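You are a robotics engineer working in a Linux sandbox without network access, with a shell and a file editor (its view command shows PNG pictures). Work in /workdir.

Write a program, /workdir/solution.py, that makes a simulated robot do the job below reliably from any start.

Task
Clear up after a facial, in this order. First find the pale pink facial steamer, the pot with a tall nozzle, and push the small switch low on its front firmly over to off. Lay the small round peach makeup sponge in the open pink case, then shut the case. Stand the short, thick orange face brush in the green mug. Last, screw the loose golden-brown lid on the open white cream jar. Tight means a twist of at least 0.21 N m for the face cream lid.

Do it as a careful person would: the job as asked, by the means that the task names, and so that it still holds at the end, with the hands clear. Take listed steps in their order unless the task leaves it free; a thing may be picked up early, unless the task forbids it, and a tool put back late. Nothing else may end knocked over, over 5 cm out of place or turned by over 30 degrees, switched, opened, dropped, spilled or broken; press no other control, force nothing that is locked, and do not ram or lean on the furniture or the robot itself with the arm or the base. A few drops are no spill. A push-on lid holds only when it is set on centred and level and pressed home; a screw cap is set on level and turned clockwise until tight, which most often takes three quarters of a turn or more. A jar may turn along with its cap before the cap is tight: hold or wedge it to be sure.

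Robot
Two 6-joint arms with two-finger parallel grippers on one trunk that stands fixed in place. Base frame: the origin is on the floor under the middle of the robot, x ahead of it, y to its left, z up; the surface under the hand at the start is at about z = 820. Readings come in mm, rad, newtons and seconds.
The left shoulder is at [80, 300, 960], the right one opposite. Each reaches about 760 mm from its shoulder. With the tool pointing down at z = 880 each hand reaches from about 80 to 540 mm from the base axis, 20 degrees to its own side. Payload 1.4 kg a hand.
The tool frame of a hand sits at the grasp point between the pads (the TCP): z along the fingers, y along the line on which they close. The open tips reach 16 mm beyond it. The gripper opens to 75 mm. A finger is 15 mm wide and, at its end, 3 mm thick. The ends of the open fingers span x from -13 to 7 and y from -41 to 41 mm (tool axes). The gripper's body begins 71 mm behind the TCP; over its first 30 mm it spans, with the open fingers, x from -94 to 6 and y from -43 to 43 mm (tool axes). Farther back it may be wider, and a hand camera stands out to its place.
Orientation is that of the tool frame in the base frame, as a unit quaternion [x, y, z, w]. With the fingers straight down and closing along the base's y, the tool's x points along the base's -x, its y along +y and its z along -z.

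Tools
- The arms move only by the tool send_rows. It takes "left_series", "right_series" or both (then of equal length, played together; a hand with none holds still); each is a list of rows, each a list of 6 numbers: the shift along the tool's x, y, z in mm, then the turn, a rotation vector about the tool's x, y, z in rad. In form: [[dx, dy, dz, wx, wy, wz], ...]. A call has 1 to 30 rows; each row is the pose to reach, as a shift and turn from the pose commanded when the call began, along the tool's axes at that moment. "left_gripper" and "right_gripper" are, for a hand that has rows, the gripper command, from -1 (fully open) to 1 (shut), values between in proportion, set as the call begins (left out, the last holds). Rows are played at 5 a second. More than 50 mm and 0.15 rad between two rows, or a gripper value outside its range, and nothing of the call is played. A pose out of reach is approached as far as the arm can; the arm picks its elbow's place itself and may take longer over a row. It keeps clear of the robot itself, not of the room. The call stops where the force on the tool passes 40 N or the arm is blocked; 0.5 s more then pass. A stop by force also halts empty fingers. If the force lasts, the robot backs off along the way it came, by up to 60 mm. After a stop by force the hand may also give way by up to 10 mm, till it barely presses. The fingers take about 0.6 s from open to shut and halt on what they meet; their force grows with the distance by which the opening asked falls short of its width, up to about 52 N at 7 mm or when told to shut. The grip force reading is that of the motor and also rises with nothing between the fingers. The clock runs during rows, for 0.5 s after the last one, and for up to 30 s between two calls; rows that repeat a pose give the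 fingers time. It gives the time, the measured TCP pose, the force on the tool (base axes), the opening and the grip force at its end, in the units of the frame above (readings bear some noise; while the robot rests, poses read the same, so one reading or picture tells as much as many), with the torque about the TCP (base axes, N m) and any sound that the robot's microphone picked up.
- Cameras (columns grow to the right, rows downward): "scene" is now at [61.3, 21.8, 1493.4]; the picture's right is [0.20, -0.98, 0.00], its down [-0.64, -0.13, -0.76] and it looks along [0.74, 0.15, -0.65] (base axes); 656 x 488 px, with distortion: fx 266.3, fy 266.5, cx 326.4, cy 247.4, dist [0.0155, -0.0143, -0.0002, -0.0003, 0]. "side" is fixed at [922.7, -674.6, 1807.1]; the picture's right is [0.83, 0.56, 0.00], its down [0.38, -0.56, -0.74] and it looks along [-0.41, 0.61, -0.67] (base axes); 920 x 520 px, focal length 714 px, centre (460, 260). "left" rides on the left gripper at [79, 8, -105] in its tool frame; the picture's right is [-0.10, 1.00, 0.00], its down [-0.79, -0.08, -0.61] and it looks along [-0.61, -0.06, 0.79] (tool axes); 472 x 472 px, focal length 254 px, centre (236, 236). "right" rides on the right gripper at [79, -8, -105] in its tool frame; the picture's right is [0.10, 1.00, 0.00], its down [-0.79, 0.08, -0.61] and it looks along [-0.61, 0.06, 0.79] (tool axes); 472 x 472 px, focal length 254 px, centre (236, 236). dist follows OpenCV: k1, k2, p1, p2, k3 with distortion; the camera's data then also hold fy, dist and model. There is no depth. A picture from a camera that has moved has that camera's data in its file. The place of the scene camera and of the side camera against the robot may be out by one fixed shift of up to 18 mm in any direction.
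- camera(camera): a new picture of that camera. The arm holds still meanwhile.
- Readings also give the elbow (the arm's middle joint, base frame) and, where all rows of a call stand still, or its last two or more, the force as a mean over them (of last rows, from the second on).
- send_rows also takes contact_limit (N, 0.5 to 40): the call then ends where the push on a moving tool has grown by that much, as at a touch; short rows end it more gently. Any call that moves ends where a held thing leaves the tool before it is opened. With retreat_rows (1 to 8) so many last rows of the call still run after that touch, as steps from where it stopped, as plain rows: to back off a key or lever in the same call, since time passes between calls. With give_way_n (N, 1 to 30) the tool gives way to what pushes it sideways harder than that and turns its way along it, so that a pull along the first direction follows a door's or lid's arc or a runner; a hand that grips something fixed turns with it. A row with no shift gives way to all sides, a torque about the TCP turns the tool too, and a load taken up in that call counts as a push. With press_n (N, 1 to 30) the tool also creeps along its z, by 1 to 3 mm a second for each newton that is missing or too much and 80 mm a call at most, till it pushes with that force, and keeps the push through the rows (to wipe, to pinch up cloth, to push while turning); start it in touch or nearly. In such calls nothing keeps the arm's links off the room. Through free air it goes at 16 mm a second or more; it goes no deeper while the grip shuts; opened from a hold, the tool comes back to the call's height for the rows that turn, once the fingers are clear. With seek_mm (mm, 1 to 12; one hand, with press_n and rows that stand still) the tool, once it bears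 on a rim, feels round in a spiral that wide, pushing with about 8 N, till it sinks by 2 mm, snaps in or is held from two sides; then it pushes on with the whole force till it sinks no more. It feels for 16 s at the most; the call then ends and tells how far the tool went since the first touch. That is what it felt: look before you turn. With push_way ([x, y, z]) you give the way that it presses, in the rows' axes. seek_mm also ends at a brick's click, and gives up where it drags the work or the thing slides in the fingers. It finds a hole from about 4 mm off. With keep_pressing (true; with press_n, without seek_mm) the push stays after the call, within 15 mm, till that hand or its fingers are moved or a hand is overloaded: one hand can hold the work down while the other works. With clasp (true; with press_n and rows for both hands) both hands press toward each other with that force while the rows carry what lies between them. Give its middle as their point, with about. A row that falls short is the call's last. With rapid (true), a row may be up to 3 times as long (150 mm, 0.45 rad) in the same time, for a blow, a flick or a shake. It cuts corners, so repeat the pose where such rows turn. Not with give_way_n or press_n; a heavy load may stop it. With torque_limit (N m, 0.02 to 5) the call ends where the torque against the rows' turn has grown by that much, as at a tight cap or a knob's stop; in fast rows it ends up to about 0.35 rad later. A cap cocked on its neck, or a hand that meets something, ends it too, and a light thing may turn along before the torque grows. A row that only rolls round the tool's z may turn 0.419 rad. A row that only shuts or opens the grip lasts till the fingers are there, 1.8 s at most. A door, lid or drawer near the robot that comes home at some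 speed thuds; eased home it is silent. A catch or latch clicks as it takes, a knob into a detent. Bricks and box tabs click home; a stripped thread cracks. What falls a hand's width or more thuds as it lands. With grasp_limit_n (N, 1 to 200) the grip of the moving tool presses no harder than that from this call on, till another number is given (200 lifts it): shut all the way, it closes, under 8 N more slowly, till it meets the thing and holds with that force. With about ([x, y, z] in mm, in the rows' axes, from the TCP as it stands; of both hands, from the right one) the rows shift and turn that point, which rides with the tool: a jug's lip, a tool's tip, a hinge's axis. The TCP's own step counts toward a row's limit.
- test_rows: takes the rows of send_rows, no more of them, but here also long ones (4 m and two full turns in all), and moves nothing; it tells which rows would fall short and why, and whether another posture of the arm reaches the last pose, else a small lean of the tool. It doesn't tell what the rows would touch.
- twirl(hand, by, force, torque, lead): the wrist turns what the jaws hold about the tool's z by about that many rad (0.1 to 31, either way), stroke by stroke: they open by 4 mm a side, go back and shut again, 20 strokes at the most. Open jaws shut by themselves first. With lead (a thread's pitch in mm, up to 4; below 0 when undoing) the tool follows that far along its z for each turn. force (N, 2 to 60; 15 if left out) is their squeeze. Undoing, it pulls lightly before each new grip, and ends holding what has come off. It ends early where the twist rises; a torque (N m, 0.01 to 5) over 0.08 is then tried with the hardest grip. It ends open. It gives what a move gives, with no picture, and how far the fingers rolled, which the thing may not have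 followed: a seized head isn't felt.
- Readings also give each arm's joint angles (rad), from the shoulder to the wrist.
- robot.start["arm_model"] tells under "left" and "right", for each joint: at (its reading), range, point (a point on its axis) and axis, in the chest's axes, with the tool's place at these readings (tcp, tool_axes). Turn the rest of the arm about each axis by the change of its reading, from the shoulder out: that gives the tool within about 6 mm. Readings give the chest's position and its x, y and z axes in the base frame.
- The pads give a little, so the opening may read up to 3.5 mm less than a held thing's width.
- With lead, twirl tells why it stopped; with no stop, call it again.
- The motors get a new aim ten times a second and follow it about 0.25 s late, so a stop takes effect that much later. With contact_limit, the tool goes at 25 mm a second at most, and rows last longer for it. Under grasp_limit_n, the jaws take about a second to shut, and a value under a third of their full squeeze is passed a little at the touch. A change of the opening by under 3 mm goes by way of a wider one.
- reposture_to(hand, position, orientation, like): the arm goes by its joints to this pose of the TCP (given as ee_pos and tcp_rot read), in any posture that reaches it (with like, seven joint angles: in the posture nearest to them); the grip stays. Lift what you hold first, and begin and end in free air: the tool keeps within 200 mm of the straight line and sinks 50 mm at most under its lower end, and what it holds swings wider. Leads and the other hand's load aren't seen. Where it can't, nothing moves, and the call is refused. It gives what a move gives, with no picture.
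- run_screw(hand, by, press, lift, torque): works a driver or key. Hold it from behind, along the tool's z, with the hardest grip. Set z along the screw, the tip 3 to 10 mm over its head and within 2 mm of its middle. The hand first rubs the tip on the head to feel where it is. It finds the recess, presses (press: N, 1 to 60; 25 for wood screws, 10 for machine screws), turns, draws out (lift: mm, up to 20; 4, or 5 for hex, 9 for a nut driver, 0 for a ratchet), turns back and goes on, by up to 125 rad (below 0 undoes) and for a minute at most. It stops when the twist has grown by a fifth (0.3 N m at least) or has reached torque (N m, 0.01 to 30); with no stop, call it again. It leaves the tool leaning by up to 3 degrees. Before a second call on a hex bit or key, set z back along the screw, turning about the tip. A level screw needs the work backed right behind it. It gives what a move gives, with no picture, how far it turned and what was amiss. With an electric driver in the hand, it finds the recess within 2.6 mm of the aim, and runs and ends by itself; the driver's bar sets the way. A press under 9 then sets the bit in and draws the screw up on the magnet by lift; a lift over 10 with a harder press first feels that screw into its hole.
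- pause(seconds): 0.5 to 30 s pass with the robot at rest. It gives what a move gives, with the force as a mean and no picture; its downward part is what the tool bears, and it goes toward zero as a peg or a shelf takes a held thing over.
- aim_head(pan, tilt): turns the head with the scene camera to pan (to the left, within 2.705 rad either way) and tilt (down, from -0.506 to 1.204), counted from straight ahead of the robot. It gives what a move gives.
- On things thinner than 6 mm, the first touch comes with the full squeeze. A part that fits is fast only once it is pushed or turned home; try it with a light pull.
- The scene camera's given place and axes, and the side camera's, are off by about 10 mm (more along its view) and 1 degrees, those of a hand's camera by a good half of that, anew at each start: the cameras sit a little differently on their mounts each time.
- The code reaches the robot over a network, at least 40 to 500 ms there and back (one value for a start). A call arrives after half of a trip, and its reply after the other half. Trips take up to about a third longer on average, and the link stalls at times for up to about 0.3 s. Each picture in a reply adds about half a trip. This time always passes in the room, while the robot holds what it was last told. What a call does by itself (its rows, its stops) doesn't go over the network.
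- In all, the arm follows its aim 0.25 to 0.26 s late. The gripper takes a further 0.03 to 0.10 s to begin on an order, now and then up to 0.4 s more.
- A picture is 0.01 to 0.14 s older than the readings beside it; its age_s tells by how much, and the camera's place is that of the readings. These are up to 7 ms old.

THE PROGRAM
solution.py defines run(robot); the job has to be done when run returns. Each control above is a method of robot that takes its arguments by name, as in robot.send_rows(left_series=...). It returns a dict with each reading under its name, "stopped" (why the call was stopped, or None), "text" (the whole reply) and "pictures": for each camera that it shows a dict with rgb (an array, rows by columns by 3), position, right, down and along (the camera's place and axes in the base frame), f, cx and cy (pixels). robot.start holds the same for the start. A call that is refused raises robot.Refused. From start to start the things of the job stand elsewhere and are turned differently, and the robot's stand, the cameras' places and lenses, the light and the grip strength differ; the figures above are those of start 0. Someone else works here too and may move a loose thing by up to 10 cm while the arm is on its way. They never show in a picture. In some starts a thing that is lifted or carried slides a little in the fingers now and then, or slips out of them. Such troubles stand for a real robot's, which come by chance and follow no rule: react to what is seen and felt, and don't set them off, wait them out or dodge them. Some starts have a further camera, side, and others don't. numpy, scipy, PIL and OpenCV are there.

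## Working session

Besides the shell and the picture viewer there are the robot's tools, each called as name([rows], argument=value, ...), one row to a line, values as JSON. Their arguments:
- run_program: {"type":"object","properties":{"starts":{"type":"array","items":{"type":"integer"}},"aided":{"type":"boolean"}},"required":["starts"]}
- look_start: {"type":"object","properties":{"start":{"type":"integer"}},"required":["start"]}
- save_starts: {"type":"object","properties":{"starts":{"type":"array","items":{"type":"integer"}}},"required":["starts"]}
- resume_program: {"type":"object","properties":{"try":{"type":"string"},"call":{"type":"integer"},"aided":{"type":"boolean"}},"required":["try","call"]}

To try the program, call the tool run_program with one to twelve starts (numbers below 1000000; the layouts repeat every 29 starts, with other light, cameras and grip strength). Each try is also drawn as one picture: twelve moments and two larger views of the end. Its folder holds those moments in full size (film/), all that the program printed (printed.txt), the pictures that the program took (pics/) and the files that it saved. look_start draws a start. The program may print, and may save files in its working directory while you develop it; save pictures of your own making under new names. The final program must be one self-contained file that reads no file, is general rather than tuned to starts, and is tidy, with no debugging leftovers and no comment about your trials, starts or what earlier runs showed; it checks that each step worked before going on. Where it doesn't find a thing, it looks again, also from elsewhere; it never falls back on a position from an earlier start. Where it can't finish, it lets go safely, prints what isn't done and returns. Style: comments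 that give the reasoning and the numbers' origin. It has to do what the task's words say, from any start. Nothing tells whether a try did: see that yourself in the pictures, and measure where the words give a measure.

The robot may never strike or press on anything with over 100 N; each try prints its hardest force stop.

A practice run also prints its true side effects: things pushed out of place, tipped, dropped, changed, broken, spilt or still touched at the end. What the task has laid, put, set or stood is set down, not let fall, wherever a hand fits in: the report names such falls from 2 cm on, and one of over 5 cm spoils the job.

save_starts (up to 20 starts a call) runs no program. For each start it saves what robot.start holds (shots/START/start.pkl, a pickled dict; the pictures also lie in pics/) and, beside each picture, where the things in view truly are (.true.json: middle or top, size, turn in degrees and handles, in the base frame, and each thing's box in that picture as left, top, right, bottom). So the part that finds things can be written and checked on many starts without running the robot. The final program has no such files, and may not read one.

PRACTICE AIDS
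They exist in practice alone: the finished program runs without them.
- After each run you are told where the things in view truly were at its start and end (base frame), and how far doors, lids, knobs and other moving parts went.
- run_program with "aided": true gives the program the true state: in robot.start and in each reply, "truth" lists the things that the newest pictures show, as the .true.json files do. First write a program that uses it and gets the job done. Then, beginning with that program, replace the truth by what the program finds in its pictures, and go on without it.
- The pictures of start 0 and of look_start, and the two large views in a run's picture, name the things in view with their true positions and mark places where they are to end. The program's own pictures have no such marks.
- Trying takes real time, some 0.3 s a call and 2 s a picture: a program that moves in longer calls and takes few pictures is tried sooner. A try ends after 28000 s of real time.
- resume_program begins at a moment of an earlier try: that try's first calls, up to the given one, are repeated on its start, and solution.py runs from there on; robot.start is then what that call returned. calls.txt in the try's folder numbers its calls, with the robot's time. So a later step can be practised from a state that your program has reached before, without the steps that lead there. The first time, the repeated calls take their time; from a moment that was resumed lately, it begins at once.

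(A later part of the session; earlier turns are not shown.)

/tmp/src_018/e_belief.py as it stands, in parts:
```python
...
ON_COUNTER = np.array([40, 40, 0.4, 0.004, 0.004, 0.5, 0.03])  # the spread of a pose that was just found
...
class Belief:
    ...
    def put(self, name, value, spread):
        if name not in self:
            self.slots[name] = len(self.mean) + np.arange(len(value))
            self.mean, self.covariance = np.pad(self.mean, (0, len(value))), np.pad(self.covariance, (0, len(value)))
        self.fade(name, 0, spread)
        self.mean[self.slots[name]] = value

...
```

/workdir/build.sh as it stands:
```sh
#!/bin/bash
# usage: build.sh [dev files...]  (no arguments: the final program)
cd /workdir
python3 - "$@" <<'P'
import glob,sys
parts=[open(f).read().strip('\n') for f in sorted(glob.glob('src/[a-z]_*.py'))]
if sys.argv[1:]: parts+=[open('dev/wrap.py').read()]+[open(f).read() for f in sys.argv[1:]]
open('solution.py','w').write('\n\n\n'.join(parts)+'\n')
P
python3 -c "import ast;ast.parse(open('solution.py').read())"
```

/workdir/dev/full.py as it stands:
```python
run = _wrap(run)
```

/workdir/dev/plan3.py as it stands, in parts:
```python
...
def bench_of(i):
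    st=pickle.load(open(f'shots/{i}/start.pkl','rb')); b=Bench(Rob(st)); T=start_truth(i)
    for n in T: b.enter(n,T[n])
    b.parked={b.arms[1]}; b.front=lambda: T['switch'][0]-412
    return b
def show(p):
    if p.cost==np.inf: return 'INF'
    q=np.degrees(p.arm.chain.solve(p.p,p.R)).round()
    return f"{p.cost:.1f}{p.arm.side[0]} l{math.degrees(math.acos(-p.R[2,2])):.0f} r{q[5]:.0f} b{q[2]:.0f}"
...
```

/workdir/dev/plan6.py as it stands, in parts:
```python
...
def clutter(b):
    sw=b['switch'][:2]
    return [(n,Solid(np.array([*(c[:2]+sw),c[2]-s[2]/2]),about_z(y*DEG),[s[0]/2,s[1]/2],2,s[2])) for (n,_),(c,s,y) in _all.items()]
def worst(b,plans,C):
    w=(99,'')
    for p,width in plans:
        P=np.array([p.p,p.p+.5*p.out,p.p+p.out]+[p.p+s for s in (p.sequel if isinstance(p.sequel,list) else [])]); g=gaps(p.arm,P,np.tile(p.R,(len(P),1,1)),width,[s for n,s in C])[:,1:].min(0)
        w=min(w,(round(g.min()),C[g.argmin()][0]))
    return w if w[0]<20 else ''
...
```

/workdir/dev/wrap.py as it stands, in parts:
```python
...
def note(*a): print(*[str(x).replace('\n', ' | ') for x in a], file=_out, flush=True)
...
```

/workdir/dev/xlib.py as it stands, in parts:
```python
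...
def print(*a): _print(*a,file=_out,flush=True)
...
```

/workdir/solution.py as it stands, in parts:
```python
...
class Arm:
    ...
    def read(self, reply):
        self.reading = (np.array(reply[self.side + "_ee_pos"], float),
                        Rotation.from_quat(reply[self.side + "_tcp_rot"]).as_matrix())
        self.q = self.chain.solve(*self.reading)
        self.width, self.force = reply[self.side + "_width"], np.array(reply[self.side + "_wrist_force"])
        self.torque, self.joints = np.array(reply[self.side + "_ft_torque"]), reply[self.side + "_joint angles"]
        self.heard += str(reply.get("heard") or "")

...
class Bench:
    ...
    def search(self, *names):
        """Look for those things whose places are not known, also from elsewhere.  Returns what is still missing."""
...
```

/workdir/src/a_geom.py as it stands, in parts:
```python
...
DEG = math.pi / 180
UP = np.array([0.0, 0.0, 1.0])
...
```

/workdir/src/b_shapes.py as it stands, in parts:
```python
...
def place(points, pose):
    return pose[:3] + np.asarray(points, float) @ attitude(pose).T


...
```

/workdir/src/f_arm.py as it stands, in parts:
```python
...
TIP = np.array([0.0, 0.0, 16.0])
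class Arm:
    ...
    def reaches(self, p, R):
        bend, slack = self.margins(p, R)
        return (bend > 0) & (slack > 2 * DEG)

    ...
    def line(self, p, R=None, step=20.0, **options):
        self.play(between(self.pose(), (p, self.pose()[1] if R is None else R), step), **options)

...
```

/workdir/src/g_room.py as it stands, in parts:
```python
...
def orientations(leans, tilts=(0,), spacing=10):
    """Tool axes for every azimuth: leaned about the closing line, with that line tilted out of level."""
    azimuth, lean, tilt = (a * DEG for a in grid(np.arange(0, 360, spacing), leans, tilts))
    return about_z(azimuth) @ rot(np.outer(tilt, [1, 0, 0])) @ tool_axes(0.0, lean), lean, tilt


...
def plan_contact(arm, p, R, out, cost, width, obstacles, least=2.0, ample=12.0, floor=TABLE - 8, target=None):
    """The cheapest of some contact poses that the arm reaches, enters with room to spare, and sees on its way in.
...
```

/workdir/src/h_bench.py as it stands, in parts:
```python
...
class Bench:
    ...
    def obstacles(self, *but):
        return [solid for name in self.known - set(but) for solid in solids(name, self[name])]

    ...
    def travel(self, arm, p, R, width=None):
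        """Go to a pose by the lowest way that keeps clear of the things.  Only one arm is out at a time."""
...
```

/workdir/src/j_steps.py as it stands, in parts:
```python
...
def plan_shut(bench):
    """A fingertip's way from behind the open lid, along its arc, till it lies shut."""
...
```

```bash
cd /workdir && cat > dev/p10.py <<'P'
from plan6 import *
for i in range(int(sys.argv[1]),29,2):
    b=bench_of(i); b.known.discard('sponge'); C=clutter(b); o=f'{i:2d}'
    for h in (0,50,100,115,128,140):
        b.belief.put('case',np.append(b['case'][:6],h*DEG),ON_COUNTER); p=plan_shut(b); o+=f' |{h}: '+show(p)+(str(worst(b,[(p,0)],C)) if p.cost<np.inf else '')
    print(o,flush=True)
P
(timeout 550 python3 dev/p10.py 0 > /tmp/a.txt & timeout 550 python3 dev/p10.py 1 > /tmp/b.txt; wait); sort -n /tmp/a.txt /tmp/b.txt
```

```text
 0 |0: 0.7l l30 r-75 b51 |50: 0.9r l23 r22 b53 |100: 1.3r l42 r24 b61 |115: 1.6r l54 r18 b61 |128: 2.2r l54 r19 b60 |140: 3.2r l60 r37 b45
 1 |0: 1.7r l48 r40 b48 |50: 1.0r l48 r-13 b45 |100: 1.2r l48 r35 b68 |115: 1.3r l43 r46 b67 |128: 1.8r l54 r24 b79 |140: 2.3r l60 r36 b95
 2 |0: 0.7l l30 r-73 b51 |50: 0.8r l34 r-5 b65 |100: 1.0r l34 r-14 b81 |115: 1.2r l48 r-24 b112 |128: 1.7r l30 r-19 b73 |140: 2.4r l54 r-11 b117
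 3 |0: 0.5r l2 r-2 b60 |50: 0.8r l18 r18 b75 |100: 1.1r l35 r24 b82 |115: 1.4r l43 r28 b71(14, 'electric toothbrush') |128: 2.0r l43 r29 b70(-8, 'electric toothbrush') |140: 2.7r l60 r38 b83(-20, 'electric toothbrush')
 4 |0: 0.5l l15 r72 b48 |50: 0.8l l30 r74 b59 |100: 1.1r l23 r11 b67 |115: 1.4r l38 r13 b74 |128: 1.9r l31 r5 b61 |140: 2.5r l60 r13 b103
 5 |0: 0.4l l15 r52 b57 |50: 0.6l l23 r45 b57 |100: 1.1r l38 r-23 b63 |115: 1.2r l48 r-28 b89 |128: 1.8r l31 r-29 b52 |140: 2.3r l60 r-20 b103
 6 |0: 0.4l l15 r-57 b57 |50: 0.7l l30 r54 b62 |100: 1.1r l31 r-5 b65 |115: 1.3r l31 r-3 b66 |128: 1.6r l31 r-2 b67 |140: 2.3r l54 r-6 b112
 7 |0: 0.6l l30 r69 b60 |50: 0.9r l25 r21 b68 |100: 1.3r l42 r23 b75 |115: 1.5r l48 r24 b63 |128: 1.9r l38 r15 b51 |140: 2.6r l48 r26 b62
 8 |0: 0.3l l15 r47 b61 |50: 0.7l l18 r67 b56 |100: 1.1r l29 r-2 b70 |115: 1.2r l38 r-1 b70 |128: 1.8r l31 r-7 b56 |140: 2.4r l60 r-2 b104
 9 |0: 0.4l l15 r64 b52 |50: 0.7l l29 r-54 b56 |100: 1.6r l32 r-22 b58 |115: 2.3r l32 r-22 b53 |128: INF |140: INF
10 |0: 0.6r l15 r-44 b66 |50: 0.7r l35 r-20 b99 |100: 1.0r l34 r-42 b108 |115: 1.2r l30 r-43 b99 |128: 1.6r l30 r-47 b108 |140: 2.3r l36 r-47 b102
11 |0: 0.4r l2 r-6 b78 |50: 0.4l l42 r-22 b72 |100: 0.8l l31 r-59 b76 |115: 1.0l l30 r-68 b78 |128: 1.4l l30 r-67 b82 |140: 2.1l l36 r-76 b88
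12 |0: 0.7r l15 r-58 b53 |50: 0.9r l32 r30 b67 |100: 1.1r l29 r5 b57 |115: 1.3r l38 r7 b52 |128: 1.9r l43 r4 b68(5, 'electric toothbrush') |140: 2.5r l60 r5 b90(-18, 'electric toothbrush')
13 |0: 0.4l l15 r53 b59 |50: 0.4l l31 r37 b80 |100: 0.7l l30 r44 b90 |115: 0.9l l30 r38 b85 |128: 1.3l l30 r41 b96 |140: 2.0l l36 r42 b87
14 |0: 0.4r l2 r-5 b76 |50: 0.7l l40 r-21 b50 |100: 0.8l l42 r8 b62 |115: 0.9l l48 r13 b64 |128: 1.6l l54 r16 b78 |140: 2.1l l60 r7 b78
15 |0: 0.6l l30 r57 b59 |50: 0.8l l38 r-49 b65 |100: 1.9l l55 r-45 b45 |115: 4.4l l55 r-46 b40 |128: INF |140: INF
16 |0: 0.7r l15 r-56 b52 |50: 1.0l l54 r-32 b48 |100: 1.5l l60 r15 b42 |115: 1.6l l60 r14 b41 |128: 2.7l l60 r13 b41 |140: INF
17 |0: 0.5l l15 r-82 b50 |50: 0.7l l29 r-45 b50 |100: 1.9l l48 r-47 b42 |115: INF |128: INF |140: INF
18 |0: 0.7r l15 r49 b59 |50: 0.9r l23 r57 b62 |100: 2.1r l49 r44 b44 |115: 3.2r l55 r66 b49 |128: INF |140: INF
19 |0: 0.7r l15 r-62 b51 |50: 1.0r l29 r41 b60 |100: 1.6r l56 r37 b53 |115: 2.3r l56 r38 b48 |128: 4.2r l56 r39 b46 |140: INF
20 |0: 0.6r l15 r-32 b69 |50: 0.7r l38 r-22 b102 |100: 1.0r l30 r-35 b99 |115: 1.1r l31 r-38 b109 |128: 1.6r l30 r-27 b96(12, 'electric toothbrush') |140: 2.3r l36 r-31 b94(-14, 'electric toothbrush')
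21 |0: 1.0r l30 r77 b51 |50: 1.1r l43 r32 b51 |100: 2.1r l56 r14 b44 |115: 3.5r l56 r15 b41 |128: INF |140: INF
22 |0: 1.0r l30 r-81 b48 |50: 0.8r l42 r1 b53 |100: 1.1r l38 r-38 b70 |115: 1.3r l48 r-42 b92 |128: 1.6r l34 r-48 b75 |140: 2.4r l60 r-32 b109
23 |0: 0.5l l15 r-74 b49 |50: 0.4l l42 r14 b88 |100: 0.7l l34 r51 b95 |115: 0.9l l30 r55 b87 |128: 1.3l l30 r58 b96 |140: 2.0l l36 r62 b93
24 |0: 0.3l l15 r35 b68 |50: 0.4l l23 r38 b88 |100: 0.7l l31 r45 b108 |115: 0.9l l38 r51 b123 |128: 1.4l l30 r53 b115 |140: 2.0l l36 r37 b98
25 |0: 0.3l l15 r-34 b70 |50: 0.6l l23 r37 b78 |100: 1.0r l30 r-48 b85 |115: 1.2r l30 r-43 b80 |128: 1.6r l30 r-46 b91 |140: 2.3r l36 r-47 b83
26 |0: 0.3l l15 r-41 b60 |50: 0.7l l18 r57 b56 |100: 1.0r l31 r-8 b72 |115: 1.2r l31 r-6 b73 |128: 1.6r l31 r-5 b74 |140: 2.3r l54 r-9 b117
27 |0: 0.6l l30 r58 b58 |50: 0.5l l35 r3 b62 |100: 0.7l l34 r25 b66 |115: 0.9l l48 r33 b100 |128: 1.4l l30 r30 b58 |140: 2.0l l60 r24 b115
28 |0: 1.0r l30 r-72 b49 |50: 0.9l l60 r-36 b48 |100: 1.2l l60 r44 b68 |115: 1.4r l54 r7 b65 |128: 1.9r l54 r6 b65 |140: 2.3l l60 r43 b80
```

```bash
cd /workdir && sed -n '1,/===== shut_case/p' runs/039_start219/out.txt | cut -c1-230; for s in 1 2; do timeout 280 python3 dev/plan6.py $s > /tmp/s$s.txt & done; wait; grep -h 'inf' /tmp/s1.txt /tmp/s2.txt
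```

```text
===== prepare #0
#3 travel left [ 359.9  300.1 1030. ] q [ 0. 84. 72. -0. -0. -0.] lean 12
#5 travel right [ 359.9 -299.9 1030. ] q [-0. 84. 72. -0.  0.  0.] lean 12
#8 look scene  switch:0.84/0.86 sponge:0.94/1.00 case:0.98/0.96 brush:0.83/1.00 mug:0.96/0.90 lid:0.94/1.00 jar:0.88/0.88
#8 travel left [ 456.8  429.4 1017.3] q [18. 65. 52. -6. -0. -0.] lean 20
#11 look left ('mug',) brush:0.95/1.00/14.8 mug:0.96/0.77/15.6 switch:0.91/0.80/17.4
#11 travel left [363.9 219.6 987.4] q [-15.  80.  78.  -7.  -0.  -0.] lean 10
#13 look left ('jar',) case:0.98/0.98/8.7 jar:0.92/0.92/8.2 lid:0.93/1.00/8.5 mug:-
#13 travel left [401.5 111.8 979.6] q [-29.  73.  71. -18.  -0.  -0.] lean 20
#15 look left ('lid',) jar:- lid:0.97/1.00/0.8 sponge:0.94/1.00/0.5 switch:0.87/0.75/0.9
#15 travel left [445.7 -76.2 950.3] q [-44.  56.  60. -44.  -0.  -0.] lean 40
#17 look left ('case',) case:0.98/0.88/1.2 sponge:0.98/0.93/1.7
===== switch_off #17
#17 travel left [599.6 176.2 949.9] q [-13.  52.  54. -42.  -0.  -0.] lean 40
#19 look left ('switch',) sponge:0.99/1.00/3.0 switch:0.90/0.86/3.0
#19 travel left [647.2 162.  872. ] q [-18.  47.  86. -99.   3. -88.] lean 60
#21 look left ('switch',) switch:0.95/0.83/1.2
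#22 settle 1x [665.2 160.1 853.7] err [-0.  -1.2 -1.5] [ 0.2  0.  -0.2] F [-4.5  1.5  2.1]
#23 look left ('switch',) switch:0.95/0.82/0.8
#25 settle 1x [676.3 158.  837.5] err [-0.7  0.1 -2.3] [-0.1  0.1 -0.1] F [-4.1  1.8  2.4]
#26 push [-0.  -0.  -2.5] lag [-3.6 -0.9 -1.7] tip [686.  153.6 821.5] ([727.0, 165.0, 836.0], 9.0)
#27 push [ 2.   0.  -2.5] lag [-1.8  0.5 -2.1] tip [687.2 155.  821.3] ([727.0, 165.0, 836.0], 9.0)
#28 push [ 3.5  0.1 -2.5] lag [-1.8  1.2 -1.7] tip [688.4 155.7 821.7] ([727.0, 165.0, 836.0], 9.0)
#29 push [ 5.   0.1 -2.5] lag [ 1.5  1.8 -1.5] tip [693.1 156.4 822.1] ([727.0, 165.0, 836.0], 9.0)
#30 push [ 5.   0.1 -2.5] lag [ 0.8  3.1 -1.3] tip [696.9 157.8 822.2] ([727.0, 165.0, 836.0], 9.0)
#31 push [ 5.   0.1 -2.5] lag [-0.4  2.9 -1.6] tip [699.5 157.6 821.8] ([727.0, 165.0, 836.0], 5.0)
#32 send_rows STOPPED None {'heard': 'click'}
#32 push [ 5.   0.1 -2.5] lag [-0.8  2.8 -1.6] tip [701.8 157.6 821.9] ([728.0, 165.0, 836.0], -9.0)
#35 look left ('switch',) switch:0.95/0.77/3.5
===== stow_sponge #35
#35 travel right [517.4 -22.9 967.1] q [ 34.  47.  38. -21.  -1.  28.] lean 30
#35 travel left [ 359.9  300.1 1030. ] q [ 0. 84. 72. -0. -0. -0.] lean 12
    MOVED ['lid', 'sponge']
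    DROPPED ['jar']
    MOVED ['lid', 'sponge']
#41 look right ('sponge',) switch:0.95/0.77/22.8 jar:0.59/0.59/12.0 lid:0.97/1.00/16.1 sponge:0.96/1.00/21.0 switch:0.87/0.69/22.8
#41 travel right [571.4  20.9 891.6] q [ 32.  42.  52. -55.  -2.  -2.] lean 45
#43 look right ('sponge',) sponge:0.97/0.91/0.4
#44 settle 1x [585.6  28.9 863.1] err [-0.6 -0.  -0.7] [-0.5  0.2 -0. ] F [-6.7 -3.4  0.3]
#45 look right ('sponge',) sponge:0.95/0.78/1.6
#46 settle 1x [594.5  34.7 847.5] err [-0.1  0.7  1. ] [ 0.3 -0.4 -0. ] F [-5.7 -3.5  0.5]
#51 settle 5x [598.5  37.  839.8] err [-1.8 -0.8 -2.5] [-0.1  0.1  0.1] F [5.5 3.7 0. ]
#53 travel right [ 486.9 -153.8  980. ] q [ 19.  58.  49. -11.   0.   0.] lean 20
#55 look right ('case',) sponge:0.93/0.88 case:0.99/0.69/2.0 lid:0.96/1.00/1.5 switch:0.85/0.70/2.2
    held [-4.6 -0.   8. ] [-44.5   0. ] w 37.5
#55 travel right [ 536.8 -139.3  890.5] q [ 15.  56.  70. -45.  20.  30.] lean 36
#57 look right ('case',) sponge:0.83/0.45 case:0.99/0.87/2.5
    held [-4.6 -0.   8. ] [-44.5   0. ] w 37.5
#59 settle 2x [ 538.9 -138.   886.4] err [1.5 0.1 0.3] [ 0.1 -0.4  0.1] F [-5.  -0.9 -0.4]
#60 look right ('case',) sponge:0.81/0.46 case:0.99/0.88/0.7
    held [-4.6 -0.   8. ] [-44.5   0. ] w 37.5
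#65 settle 5x [ 539.5 -137.6  870.8] err [-0.4 -0.7 -0.8] [-0.1  0.1  0.1] F [ 0.7  0.6 -1.7]
#67 settle 2x [ 539.5 -137.6  851.3] err [ 0.  -0.1 -1.1] [ 0.  -0.  -0.1] F [-2.7 -0.6  0.4]
#69 travel right [ 515.7 -141.4  934.7] q [ 22.  51.  50. -18.  -1.  27.] lean 20
#71 look right ('case',) case:0.92/0.69/0.6 lid:0.95/1.00/0.2 switch:0.89/0.62/0.5
    sponge_inside -> True
===== shut_case #71
18 mug[478. 452.] sp 0.7 shut 2.1 br 0.5 lid 3.5 slide 3.6 back inf r365 stroke 7.3
```

```bash
cd /workdir && cat > dev/fault2.py <<'P'
# ==== dev only: push the case's lid further open, unknown to the belief; stop after the case
def _open_more(bench):
    pose = bench['case']; R = orientations(np.arange(-20, 56, 5), np.arange(-30, 31, 15))[0]
    far = np.random.default_rng(int(bench.arms[0].q[0] * 1e6) % 1000).choice([52, 60, 75])
    a, b = place([0, 15, 85], pose), place([0, far, 85], pose)
    plans = []
    for arm in bench.arms:
        Q = R[arm.reaches(b - R @ TIP, R)]
        plans.append(plan_contact(arm, a - Q @ TIP, Q, np.tile(35 * UP, (len(Q), 1)), 1 + Q[:, 2, 2], 0, bench.obstacles(), 3, 8))
    plan = min([p for p in plans if p.arm not in bench.parked and p.cost < np.inf] or plans, key=lambda p: p.cost)
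    bench.travel(plan.arm, plan.p + plan.out, plan.R, 0); plan.arm.line(plan.p, plan.R); plan.arm.line(plan.p + b - a, plan.R, 4)
    plan.arm.line(plan.p, plan.R); plan.arm.line(plan.p + plan.out, plan.R); note('    FAULT', far)
STEPS = STEPS[1:2] + (('x', _open_more),) + STEPS[2:3]
P
./build.sh dev/full.py dev/fault2.py
```

```text
(no output)
```

run_program(starts=[225,230,232,236,237,241], aided=true)

```text
start 225: the program ran to its end; ended at 151 s after 70 calls; force stops 0; side effects: none; picture: runs/040_start225/film.png
truly, at the start (base frame, mm): steamer switch middle [726.0, 165.0, 836.0], turned to 9.0 degrees (shut -9.0, open 9.0); makeup sponge middle [610.0, 30.0, 834.0]; travel soap case top [589.0, -67.0, 823.0], turned 154.0 degrees; travel soap case lid middle [571.0, -103.0, 892.0], turned to 100.0 degrees (shut 0.0, open 140.0); silicone face brush middle [475.0, 311.0, 879.0], turned -158.0 degrees; face cream jar middle [421.0, 180.0, 843.0], turned -120.0 degrees; electric toothbrush middle [419.0, -380.0, 840.0], turned -90.0 degrees; mouthwash bottle middle [450.0, -450.0, 904.0], turned -90.0 degrees; tooth mug middle [419.0, 480.0, 869.0], turned 16.0 degrees; mouthwash cap middle [450.0, -450.0, 982.0], turned -90.0 degrees; electric toothbrush middle [429.0, -495.0, 840.0], turned -90.0 degrees; face cream lid middle [470.0, 90.0, 826.0], turned -90.0 degrees; nail polish cap middle [650.0, -200.0, 858.0], turned -90.0 degrees; folded glasses middle [650.0, 420.0, 841.0], turned -85.0 degrees; nail polish bottle middle [650.0, -200.0, 837.0], turned -90.0 degrees; hand soap bottle middle [520.0, -550.0, 886.0], turned -90.0 degrees
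truly, at the end (base frame, mm): steamer switch middle [726.0, 165.0, 836.0], turned to 9.0 degrees (shut -9.0, open 9.0); makeup sponge middle [592.0, -66.0, 838.0]; travel soap case top [590.0, -63.0, 823.0], turned 154.0 degrees; travel soap case lid middle [591.0, -63.0, 859.0], turned to -0.0 degrees (shut 0.0, open 140.0); silicone face brush middle [475.0, 311.0, 879.0], turned -158.0 degrees; face cream jar middle [421.0, 180.0, 843.0], turned -120.0 degrees; travel soap case middle [590.0, -63.0, 838.0], turned 154.0 degrees; nail polish cap middle [650.0, -200.0, 858.0], turned -90.0 degrees; nail polish bottle middle [650.0, -200.0, 837.0], turned -90.0 degrees; gel nail tip middle [740.0, -107.0, 849.0], turned -90.0 degrees; gel nail tip middle [740.0, -126.0, 849.0], turned -90.0 degrees; gel nail tip middle [740.0, -145.0, 849.0], turned -90.0 degrees; face cream lid middle [470.0, 90.0, 826.0], turned -90.0 degrees; gel nail tip middle [740.0, -164.0, 849.0], turned -90.0 degrees; nail tip stand middle [740.0, -145.0, 833.0], turned -90.0 degrees; gel nail tip middle [740.0, -183.0, 849.0], turned -90.0 degrees
truly, parts that move: steamer switch turns from -9 (shut) to 9 (open) degrees: 9 at the start, 9 to 9 on the way, 9 at the end; travel soap case lid turns from 0 (shut) to 140 (open) degrees: 100 at the start, -0 to 113.4 on the way, -0 at the end; hand soap pump slides from 0 (shut) to 12 (open) mm: -0 at the start, -0 to -0 on the way, -0 at the end; left bench drawer slides from 0 (shut) to 400 (open) mm: 0 at the start, 0 to 0 on the way, 0 at the end; UV start key slides from 0 (shut) to 3 (open) mm: -0 at the start, -0 to -0 on the way, -0 at the end; middle bench drawer slides from 0 (shut) to 400 (open) mm: 0 at the start, 0 to 0 on the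 way, 0 at the end
All done.

start 230: the program ran to its end; ended at 245 s after 104 calls; force stops 0; side effects: none; picture: runs/040_start230/film.png
truly, at the start (base frame, mm): steamer switch middle [726.0, 215.0, 836.0], turned to 9.0 degrees (shut -9.0, open 9.0); makeup sponge middle [610.0, 80.0, 834.0]; travel soap case top [514.0, 30.0, 823.0], turned 7.0 degrees; travel soap case lid middle [509.0, 70.0, 892.0], turned to 100.0 degrees (shut 0.0, open 140.0); silicone face brush middle [498.0, 463.0, 879.0], turned -21.0 degrees; mint mug top [486.0, 566.0, 824.0], turned -159.0 degrees; face cream jar middle [351.0, 251.0, 843.0], turned 11.0 degrees; electric toothbrush middle [419.0, -330.0, 840.0], turned -90.0 degrees; mouthwash bottle middle [450.0, -400.0, 904.0], turned -90.0 degrees; electric toothbrush middle [429.0, -445.0, 840.0], turned -90.0 degrees; face cream lid middle [470.0, 140.0, 826.0], turned -90.0 degrees; hand soap bottle middle [520.0, -500.0, 886.0], turned -90.0 degrees; tooth mug middle [471.0, 560.0, 869.0], turned -159.0 degrees; nail polish cap middle [650.0, -150.0, 858.0], turned -90.0 degrees; nail polish bottle middle [650.0, -150.0, 837.0], turned -90.0 degrees; travel soap case middle [514.0, 30.0, 838.0], turned 7.0 degrees
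truly, at the end (base frame, mm): steamer switch middle [726.0, 215.0, 836.0], turned to 9.0 degrees (shut -9.0, open 9.0); makeup sponge middle [514.0, 31.0, 839.0]; travel soap case top [515.0, 26.0, 823.0], turned 6.0 degrees; travel soap case lid middle [515.0, 26.0, 859.0], turned to -0.0 degrees (shut 0.0, open 140.0); silicone face brush middle [498.0, 463.0, 879.0], turned -21.0 degrees; mint mug top [486.0, 566.0, 824.0], turned -159.0 degrees; face cream jar middle [351.0, 251.0, 843.0], turned 11.0 degrees; travel soap case middle [515.0, 26.0, 838.0], turned 6.0 degrees; face cream lid middle [470.0, 140.0, 826.0], turned -90.0 degrees; nail polish cap middle [650.0, -150.0, 858.0], turned -90.0 degrees; nail polish bottle middle [650.0, -150.0, 837.0], turned -90.0 degrees; gel nail tip middle [740.0, -57.0, 849.0], turned -90.0 degrees; gel nail tip middle [740.0, -76.0, 849.0], turned -90.0 degrees; gel nail tip middle [740.0, -95.0, 849.0], turned -90.0 degrees; nail tip stand middle [740.0, -95.0, 833.0], turned -90.0 degrees; middle bench drawer middle [560.0, -101.0, 669.0], slid to 0.0 (shut 0.0, open 400.0)
truly, parts that move: steamer switch turns from -9 (shut) to 9 (open) degrees: 9 at the start, 9 to 9 on the way, 9 at the end; travel soap case lid turns from 0 (shut) to 140 (open) degrees: 100 at the start, -0 to 140 on the way, -0 at the end; hand soap pump slides from 0 (shut) to 12 (open) mm: -0 at the start, -0 to -0 on the way, -0 at the end; left bench drawer slides from 0 (shut) to 400 (open) mm: 0 at the start, 0 to 0 on the way, 0 at the end; steamer nozzle turns from 0 (shut) to 45 (open) degrees: -0 at the start, -0 to -0 on the way, -0 at the end; middle bench drawer slides from 0 (shut) to 400 (open) mm: 0 at the start, 0 to 0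 on the way, 0 at the end
! 91 the case did not click shut
All done.

start 232: the program ran to its end; ended at 132 s after 67 calls; force stops 0; side effects: none; picture: runs/040_start232/film.png
truly, at the start (base frame, mm): steamer switch middle [726.0, 165.0, 836.0], turned to 9.0 degrees (shut -9.0, open 9.0); makeup sponge middle [610.0, 30.0, 834.0]; travel soap case top [507.0, -102.0, 823.0], turned -140.0 degrees; travel soap case lid middle [533.0, -133.0, 892.0], turned to 100.0 degrees (shut 0.0, open 140.0); silicone face brush middle [509.0, 258.0, 879.0], turned -180.0 degrees; mint mug top [508.0, 537.0, 824.0], turned 56.0 degrees; face cream jar middle [417.0, 175.0, 843.0], turned 44.0 degrees; electric toothbrush middle [419.0, -380.0, 840.0], turned -90.0 degrees; mouthwash bottle middle [450.0, -450.0, 904.0], turned -90.0 degrees; mouthwash cap middle [450.0, -450.0, 982.0], turned -90.0 degrees; electric toothbrush middle [429.0, -495.0, 840.0], turned -90.0 degrees; face cream lid middle [470.0, 90.0, 826.0], turned -90.0 degrees; travel soap case middle [507.0, -102.0, 838.0], turned -140.0 degrees; tooth mug middle [517.0, 550.0, 869.0], turned 56.0 degrees; nail polish cap middle [650.0, -200.0, 858.0], turned -90.0 degrees; folded glasses middle [650.0, 420.0, 841.0], turned -85.0 degrees
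truly, at the end (base frame, mm): steamer switch middle [726.0, 165.0, 836.0], turned to 9.0 degrees (shut -9.0, open 9.0); makeup sponge middle [506.0, -101.0, 838.0]; travel soap case top [505.0, -99.0, 823.0], turned -141.0 degrees; travel soap case lid middle [504.0, -99.0, 859.0], turned to 0.1 degrees (shut 0.0, open 140.0); silicone face brush middle [509.0, 258.0, 879.0], turned -180.0 degrees; mint mug top [508.0, 537.0, 824.0], turned 56.0 degrees; face cream jar middle [417.0, 175.0, 843.0], turned 44.0 degrees; travel soap case middle [505.0, -99.0, 838.0], turned -141.0 degrees; nail polish cap middle [650.0, -200.0, 858.0], turned -90.0 degrees; nail polish bottle middle [650.0, -200.0, 837.0], turned -90.0 degrees; face cream lid middle [470.0, 90.0, 826.0], turned -90.0 degrees; gel nail tip middle [740.0, -107.0, 849.0], turned -90.0 degrees; electric toothbrush middle [419.0, -380.0, 840.0], turned -90.0 degrees; middle bench drawer middle [560.0, -151.0, 669.0], slid to 0.0 (shut 0.0, open 400.0); nail tip stand middle [740.0, -145.0, 833.0], turned -90.0 degrees; wax pot middle [690.0, -372.0, 864.0], turned -110.0 degrees
truly, parts that move: steamer switch turns from -9 (shut) to 9 (open) degrees: 9 at the start, 9 to 9 on the way, 9 at the end; travel soap case lid turns from 0 (shut) to 140 (open) degrees: 100 at the start, 0.1 to 112.1 on the way, 0.1 at the end; left bench drawer slides from 0 (shut) to 400 (open) mm: 0 at the start, 0 to 0 on the way, 0 at the end; ultrasonic start key slides from 0 (shut) to 3 (open) mm: -0 at the start, -0 to -0 on the way, -0 at the end; middle bench drawer slides from 0 (shut) to 400 (open) mm: 0 at the start, 0 to 0 on the way, 0 at the end
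All done.

start 236: the program ran to its end; ended at 141 s after 69 calls; force stops 0; side effects: none; picture: runs/040_start236/film.png
truly, at the start (base frame, mm): steamer switch middle [676.0, 165.0, 836.0], turned to 9.0 degrees (shut -9.0, open 9.0); makeup sponge middle [560.0, 30.0, 834.0]; travel soap case top [423.0, -95.0, 823.0], turned -151.0 degrees; travel soap case lid middle [443.0, -131.0, 892.0], turned to 100.0 degrees (shut 0.0, open 140.0); silicone face brush middle [536.0, 180.0, 879.0], turned 2.0 degrees; mint mug top [402.0, 423.0, 824.0], turned -31.0 degrees; face cream jar middle [465.0, 173.0, 843.0], turned -83.0 degrees; electric toothbrush middle [369.0, -380.0, 840.0], turned -90.0 degrees; tooth mug middle [415.0, 415.0, 869.0], turned -31.0 degrees; mouthwash bottle middle [400.0, -450.0, 904.0], turned -90.0 degrees; electric toothbrush middle [379.0, -495.0, 840.0], turned -90.0 degrees; travel soap case middle [423.0, -95.0, 838.0], turned -151.0 degrees; face cream lid middle [420.0, 90.0, 826.0], turned -90.0 degrees; nail polish cap middle [600.0, -200.0, 858.0], turned -90.0 degrees; nail polish bottle middle [600.0, -200.0, 837.0], turned -90.0 degrees; folded glasses middle [600.0, 420.0, 841.0], turned -85.0 degrees
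truly, at the end (base frame, mm): steamer switch middle [676.0, 165.0, 836.0], turned to 9.0 degrees (shut -9.0, open 9.0); makeup sponge middle [424.0, -96.0, 838.0]; travel soap case top [422.0, -94.0, 823.0], turned -153.0 degrees; travel soap case lid middle [422.0, -94.0, 859.0], turned to -0.0 degrees (shut 0.0, open 140.0); silicone face brush middle [536.0, 180.0, 879.0], turned 2.0 degrees; face cream jar middle [465.0, 173.0, 843.0], turned -83.0 degrees; travel soap case middle [422.0, -94.0, 838.0], turned -153.0 degrees; face cream lid middle [420.0, 90.0, 826.0], turned -90.0 degrees; nail polish cap middle [600.0, -200.0, 858.0], turned -90.0 degrees; nail polish bottle middle [600.0, -200.0, 837.0], turned -90.0 degrees; electric toothbrush middle [369.0, -380.0, 840.0], turned -90.0 degrees; gel nail tip middle [690.0, -107.0, 849.0], turned -90.0 degrees; middle bench drawer middle [510.0, -151.0, 669.0], slid to 0.0 (shut 0.0, open 400.0); gel nail tip middle [690.0, -126.0, 849.0], turned -90.0 degrees; gel nail tip middle [690.0, -145.0, 849.0], turned -90.0 degrees; gel nail tip middle [690.0, -164.0, 849.0], turned -90.0 degrees
truly, parts that move: steamer switch turns from -9 (shut) to 9 (open) degrees: 9 at the start, 9 to 9 on the way, 9 at the end; travel soap case lid turns from 0 (shut) to 140 (open) degrees: 100 at the start, 0 to 119.4 on the way, -0 at the end; hand soap pump slides from 0 (shut) to 12 (open) mm: -0 at the start, -0 to -0 on the way, -0 at the end; left bench drawer slides from 0 (shut) to 400 (open) mm: 0 at the start, 0 to 0 on the way, 0 at the end; steamer nozzle turns from 0 (shut) to 45 (open) degrees: -0 at the start, -0 to -0 on the way, -0 at the end; UV start key slides from 0 (shut) to 3 (open) mm: -0 at the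 start, -0 to -0 on the way, -0 at the end; middle bench drawer slides from 0 (shut) to 400 (open) mm: 0 at the start, 0 to 0 on the way, 0 at the end
All done.

start 237: the program ran to its end; ended at 137 s after 67 calls; force stops 0; side effects: none; picture: runs/040_start237/film.png
truly, at the start (base frame, mm): steamer switch middle [726.0, 215.0, 836.0], turned to 9.0 degrees (shut -9.0, open 9.0); makeup sponge middle [610.0, 80.0, 834.0]; travel soap case top [485.0, 55.0, 823.0], turned -171.0 degrees; travel soap case lid middle [491.0, 15.0, 892.0], turned to 100.0 degrees (shut 0.0, open 140.0); silicone face brush middle [507.0, 212.0, 879.0], turned 76.0 degrees; face cream jar middle [413.0, 370.0, 843.0], turned 164.0 degrees; electric toothbrush middle [419.0, -330.0, 840.0], turned -90.0 degrees; mouthwash bottle middle [450.0, -400.0, 904.0], turned -90.0 degrees; mouthwash cap middle [450.0, -400.0, 982.0], turned -90.0 degrees; electric toothbrush middle [429.0, -445.0, 840.0], turned -90.0 degrees; face cream lid middle [470.0, 140.0, 826.0], turned -90.0 degrees; hand soap bottle middle [520.0, -500.0, 886.0], turned -90.0 degrees; hand soap pump middle [509.0, -500.0, 975.0], slid to -0.0 (shut 0.0, open 12.0); travel soap case middle [485.0, 55.0, 838.0], turned -171.0 degrees; nail polish cap middle [650.0, -150.0, 858.0], turned -90.0 degrees; folded glasses middle [650.0, 470.0, 841.0], turned -85.0 degrees
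truly, at the end (base frame, mm): steamer switch middle [726.0, 215.0, 836.0], turned to 9.0 degrees (shut -9.0, open 9.0); makeup sponge middle [483.0, 63.0, 838.0]; travel soap case top [484.0, 66.0, 823.0], turned -173.0 degrees; travel soap case lid middle [484.0, 66.0, 859.0], turned to -0.0 degrees (shut 0.0, open 140.0); silicone face brush middle [507.0, 212.0, 879.0], turned 76.0 degrees; mint mug top [506.0, 602.0, 824.0], turned 159.0 degrees; face cream jar middle [413.0, 370.0, 843.0], turned 164.0 degrees; travel soap case middle [484.0, 66.0, 838.0], turned -173.0 degrees; face cream lid middle [470.0, 140.0, 826.0], turned -90.0 degrees; nail polish cap middle [650.0, -150.0, 858.0], turned -90.0 degrees; nail polish bottle middle [650.0, -150.0, 837.0], turned -90.0 degrees; middle bench drawer middle [560.0, -101.0, 669.0], slid to 0.0 (shut 0.0, open 400.0); gel nail tip middle [740.0, -57.0, 849.0], turned -90.0 degrees; gel nail tip middle [740.0, -76.0, 849.0], turned -90.0 degrees; gel nail tip middle [740.0, -95.0, 849.0], turned -90.0 degrees; nail tip stand middle [740.0, -95.0, 833.0], turned -90.0 degrees
truly, parts that move: steamer switch turns from -9 (shut) to 9 (open) degrees: 9 at the start, 9 to 9 on the way, 9 at the end; travel soap case lid turns from 0 (shut) to 140 (open) degrees: 100 at the start, -0 to 116.5 on the way, -0 at the end; hand soap pump slides from 0 (shut) to 12 (open) mm: -0 at the start, -0 to -0 on the way, -0 at the end; left bench drawer slides from 0 (shut) to 400 (open) mm: 0 at the start, 0 to 0 on the way, 0 at the end; steamer nozzle turns from 0 (shut) to 45 (open) degrees: -0 at the start, -0 to -0 on the way, -0 at the end; middle bench drawer slides from 0 (shut) to 400 (open) mm: 0 at the start,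 0 to 0 on the way, 0 at the end
All done.

start 241: the program ran to its end; ended at 149 s after 79 calls; force stops 0; side effects: none; picture: runs/040_start241/film.png
truly, at the start (base frame, mm): steamer switch middle [726.0, 165.0, 836.0], turned to 9.0 degrees (shut -9.0, open 9.0); makeup sponge middle [610.0, 30.0, 834.0]; travel soap case top [373.0, -110.0, 823.0], turned -97.0 degrees; travel soap case lid middle [413.0, -115.0, 892.0], turned to 100.0 degrees (shut 0.0, open 140.0); silicone face brush middle [542.0, 327.0, 879.0], turned -180.0 degrees; face cream jar middle [465.0, 213.0, 843.0], turned 151.0 degrees; electric toothbrush middle [419.0, -380.0, 840.0], turned -90.0 degrees; mouthwash bottle middle [450.0, -450.0, 904.0], turned -90.0 degrees; mouthwash cap middle [450.0, -450.0, 982.0], turned -90.0 degrees; travel soap case middle [373.0, -110.0, 838.0], turned -97.0 degrees; electric toothbrush middle [429.0, -495.0, 840.0], turned -90.0 degrees; face cream lid middle [470.0, 90.0, 826.0], turned -90.0 degrees; tooth mug middle [440.0, 540.0, 869.0], turned -144.0 degrees; nail polish cap middle [650.0, -200.0, 858.0], turned -90.0 degrees; folded glasses middle [650.0, 420.0, 841.0], turned -85.0 degrees; nail polish bottle middle [650.0, -200.0, 837.0], turned -90.0 degrees
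truly, at the end (base frame, mm): steamer switch middle [726.0, 165.0, 836.0], turned to 9.0 degrees (shut -9.0, open 9.0); makeup sponge middle [375.0, -111.0, 838.0]; travel soap case top [371.0, -110.0, 823.0], turned -98.0 degrees; travel soap case lid middle [371.0, -110.0, 859.0], turned to 0.1 degrees (shut 0.0, open 140.0); silicone face brush middle [542.0, 327.0, 879.0], turned -180.0 degrees; mint mug top [453.0, 549.0, 824.0], turned -144.0 degrees; face cream jar middle [465.0, 213.0, 843.0], turned 151.0 degrees; travel soap case middle [371.0, -110.0, 838.0], turned -98.0 degrees; face cream lid middle [470.0, 90.0, 826.0], turned -90.0 degrees; electric toothbrush middle [419.0, -380.0, 840.0], turned -90.0 degrees; nail polish cap middle [650.0, -200.0, 858.0], turned -90.0 degrees; nail polish bottle middle [650.0, -200.0, 837.0], turned -90.0 degrees; mouthwash bottle middle [450.0, -450.0, 904.0], turned -90.0 degrees; middle bench drawer middle [560.0, -151.0, 669.0], slid to 0.0 (shut 0.0, open 400.0); tooth mug middle [440.0, 540.0, 869.0], turned -144.0 degrees; gel nail tip middle [740.0, -126.0, 849.0], turned -90.0 degrees
truly, parts that move: steamer switch turns from -9 (shut) to 9 (open) degrees: 9 at the start, 9 to 9 on the way, 9 at the end; travel soap case lid turns from 0 (shut) to 140 (open) degrees: 100 at the start, 0.1 to 121.1 on the way, 0.1 at the end; hand soap pump slides from 0 (shut) to 12 (open) mm: -0 at the start, -0 to -0 on the way, -0 at the end; left bench drawer slides from 0 (shut) to 400 (open) mm: 0 at the start, 0 to 0 on the way, 0 at the end; UV start key slides from 0 (shut) to 3 (open) mm: -0 at the start, -0 to -0 on the way, -0 at the end; middle bench drawer slides from 0 (shut) to 400 (open) mm: 0 at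 the start, 0 to 0 on the way, 0 at the end; toothbrush key slides from 0 (shut) to 3 (open) mm: 0.3 at the start, 0.3 to 0.3 on the way, 0.3 at the end
All done.
```

```bash
cd /workdir; ./build.sh && cat > dev/lint.py <<'P'
import ast,re,collections
src=open('/workdir/solution.py').read(); tree=ast.parse(src)
for i,l in enumerate(src.split('\n'),1):
    if len(l)>120 or l!=l.rstrip(): print('line',i,len(l))
words=collections.Counter(n.id for n in ast.walk(tree) if isinstance(n,ast.Name) and isinstance(n.ctx,ast.Load))
words+=collections.Counter(n.attr for n in ast.walk(tree) if isinstance(n,ast.Attribute) and isinstance(n.ctx,ast.Load))
for n in ast.walk(tree):
    if isinstance(n,(ast.FunctionDef,ast.ClassDef)) and not words[n.name] and not n.name.startswith('__'): print('unused def',n.name)
    if isinstance(n,ast.Name) and isinstance(n.ctx,ast.Store) and not words[n.id] and n.id!='_': print('unused name',n.id,n.lineno)
    if isinstance(n,ast.Attribute) and isinstance(n.ctx,ast.Store) and not words[n.attr]: print('unused attr',n.attr,n.lineno)
    if isinstance(n,ast.alias) and not words[n.asname or n.name]: print('unused import',n.name)
    if isinstance(n,ast.FunctionDef):
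        loads={m.id for m in ast.walk(n) if isinstance(m,ast.Name) and isinstance(m.ctx,ast.Load)}
        for a in n.args.args:
            if a.arg not in loads and a.arg!='self': print('unused arg',n.name,a.arg)
        for m in ast.walk(n):
            if isinstance(m,ast.Name) and isinstance(m.ctx,ast.Store) and m.id not in loads and m.id!='_': print('unused local',n.name,m.id)
print(len(src.split('\n')),'lines')
for i,l in enumerate(src.split('\n'),1):
    if re.search(r'#.*\b(trial|start \d|starts|run|runs|layout|debug|TODO|truth)\b',l): print(i,l)
P
python3 dev/lint.py; grep -n 'self.force\|\.force\b' solution.py
```

```text
1911 lines
1471     # A picture checks the ear: a fit that starts from the right state stays within 3 degrees of it.
1681     # The way in starts so far up and out that the camera sees the whole jar past the lid's near edge.
714:        self.width, self.force = reply[self.side + "_width"], np.array(reply[self.side + "_wrist_force"])
```

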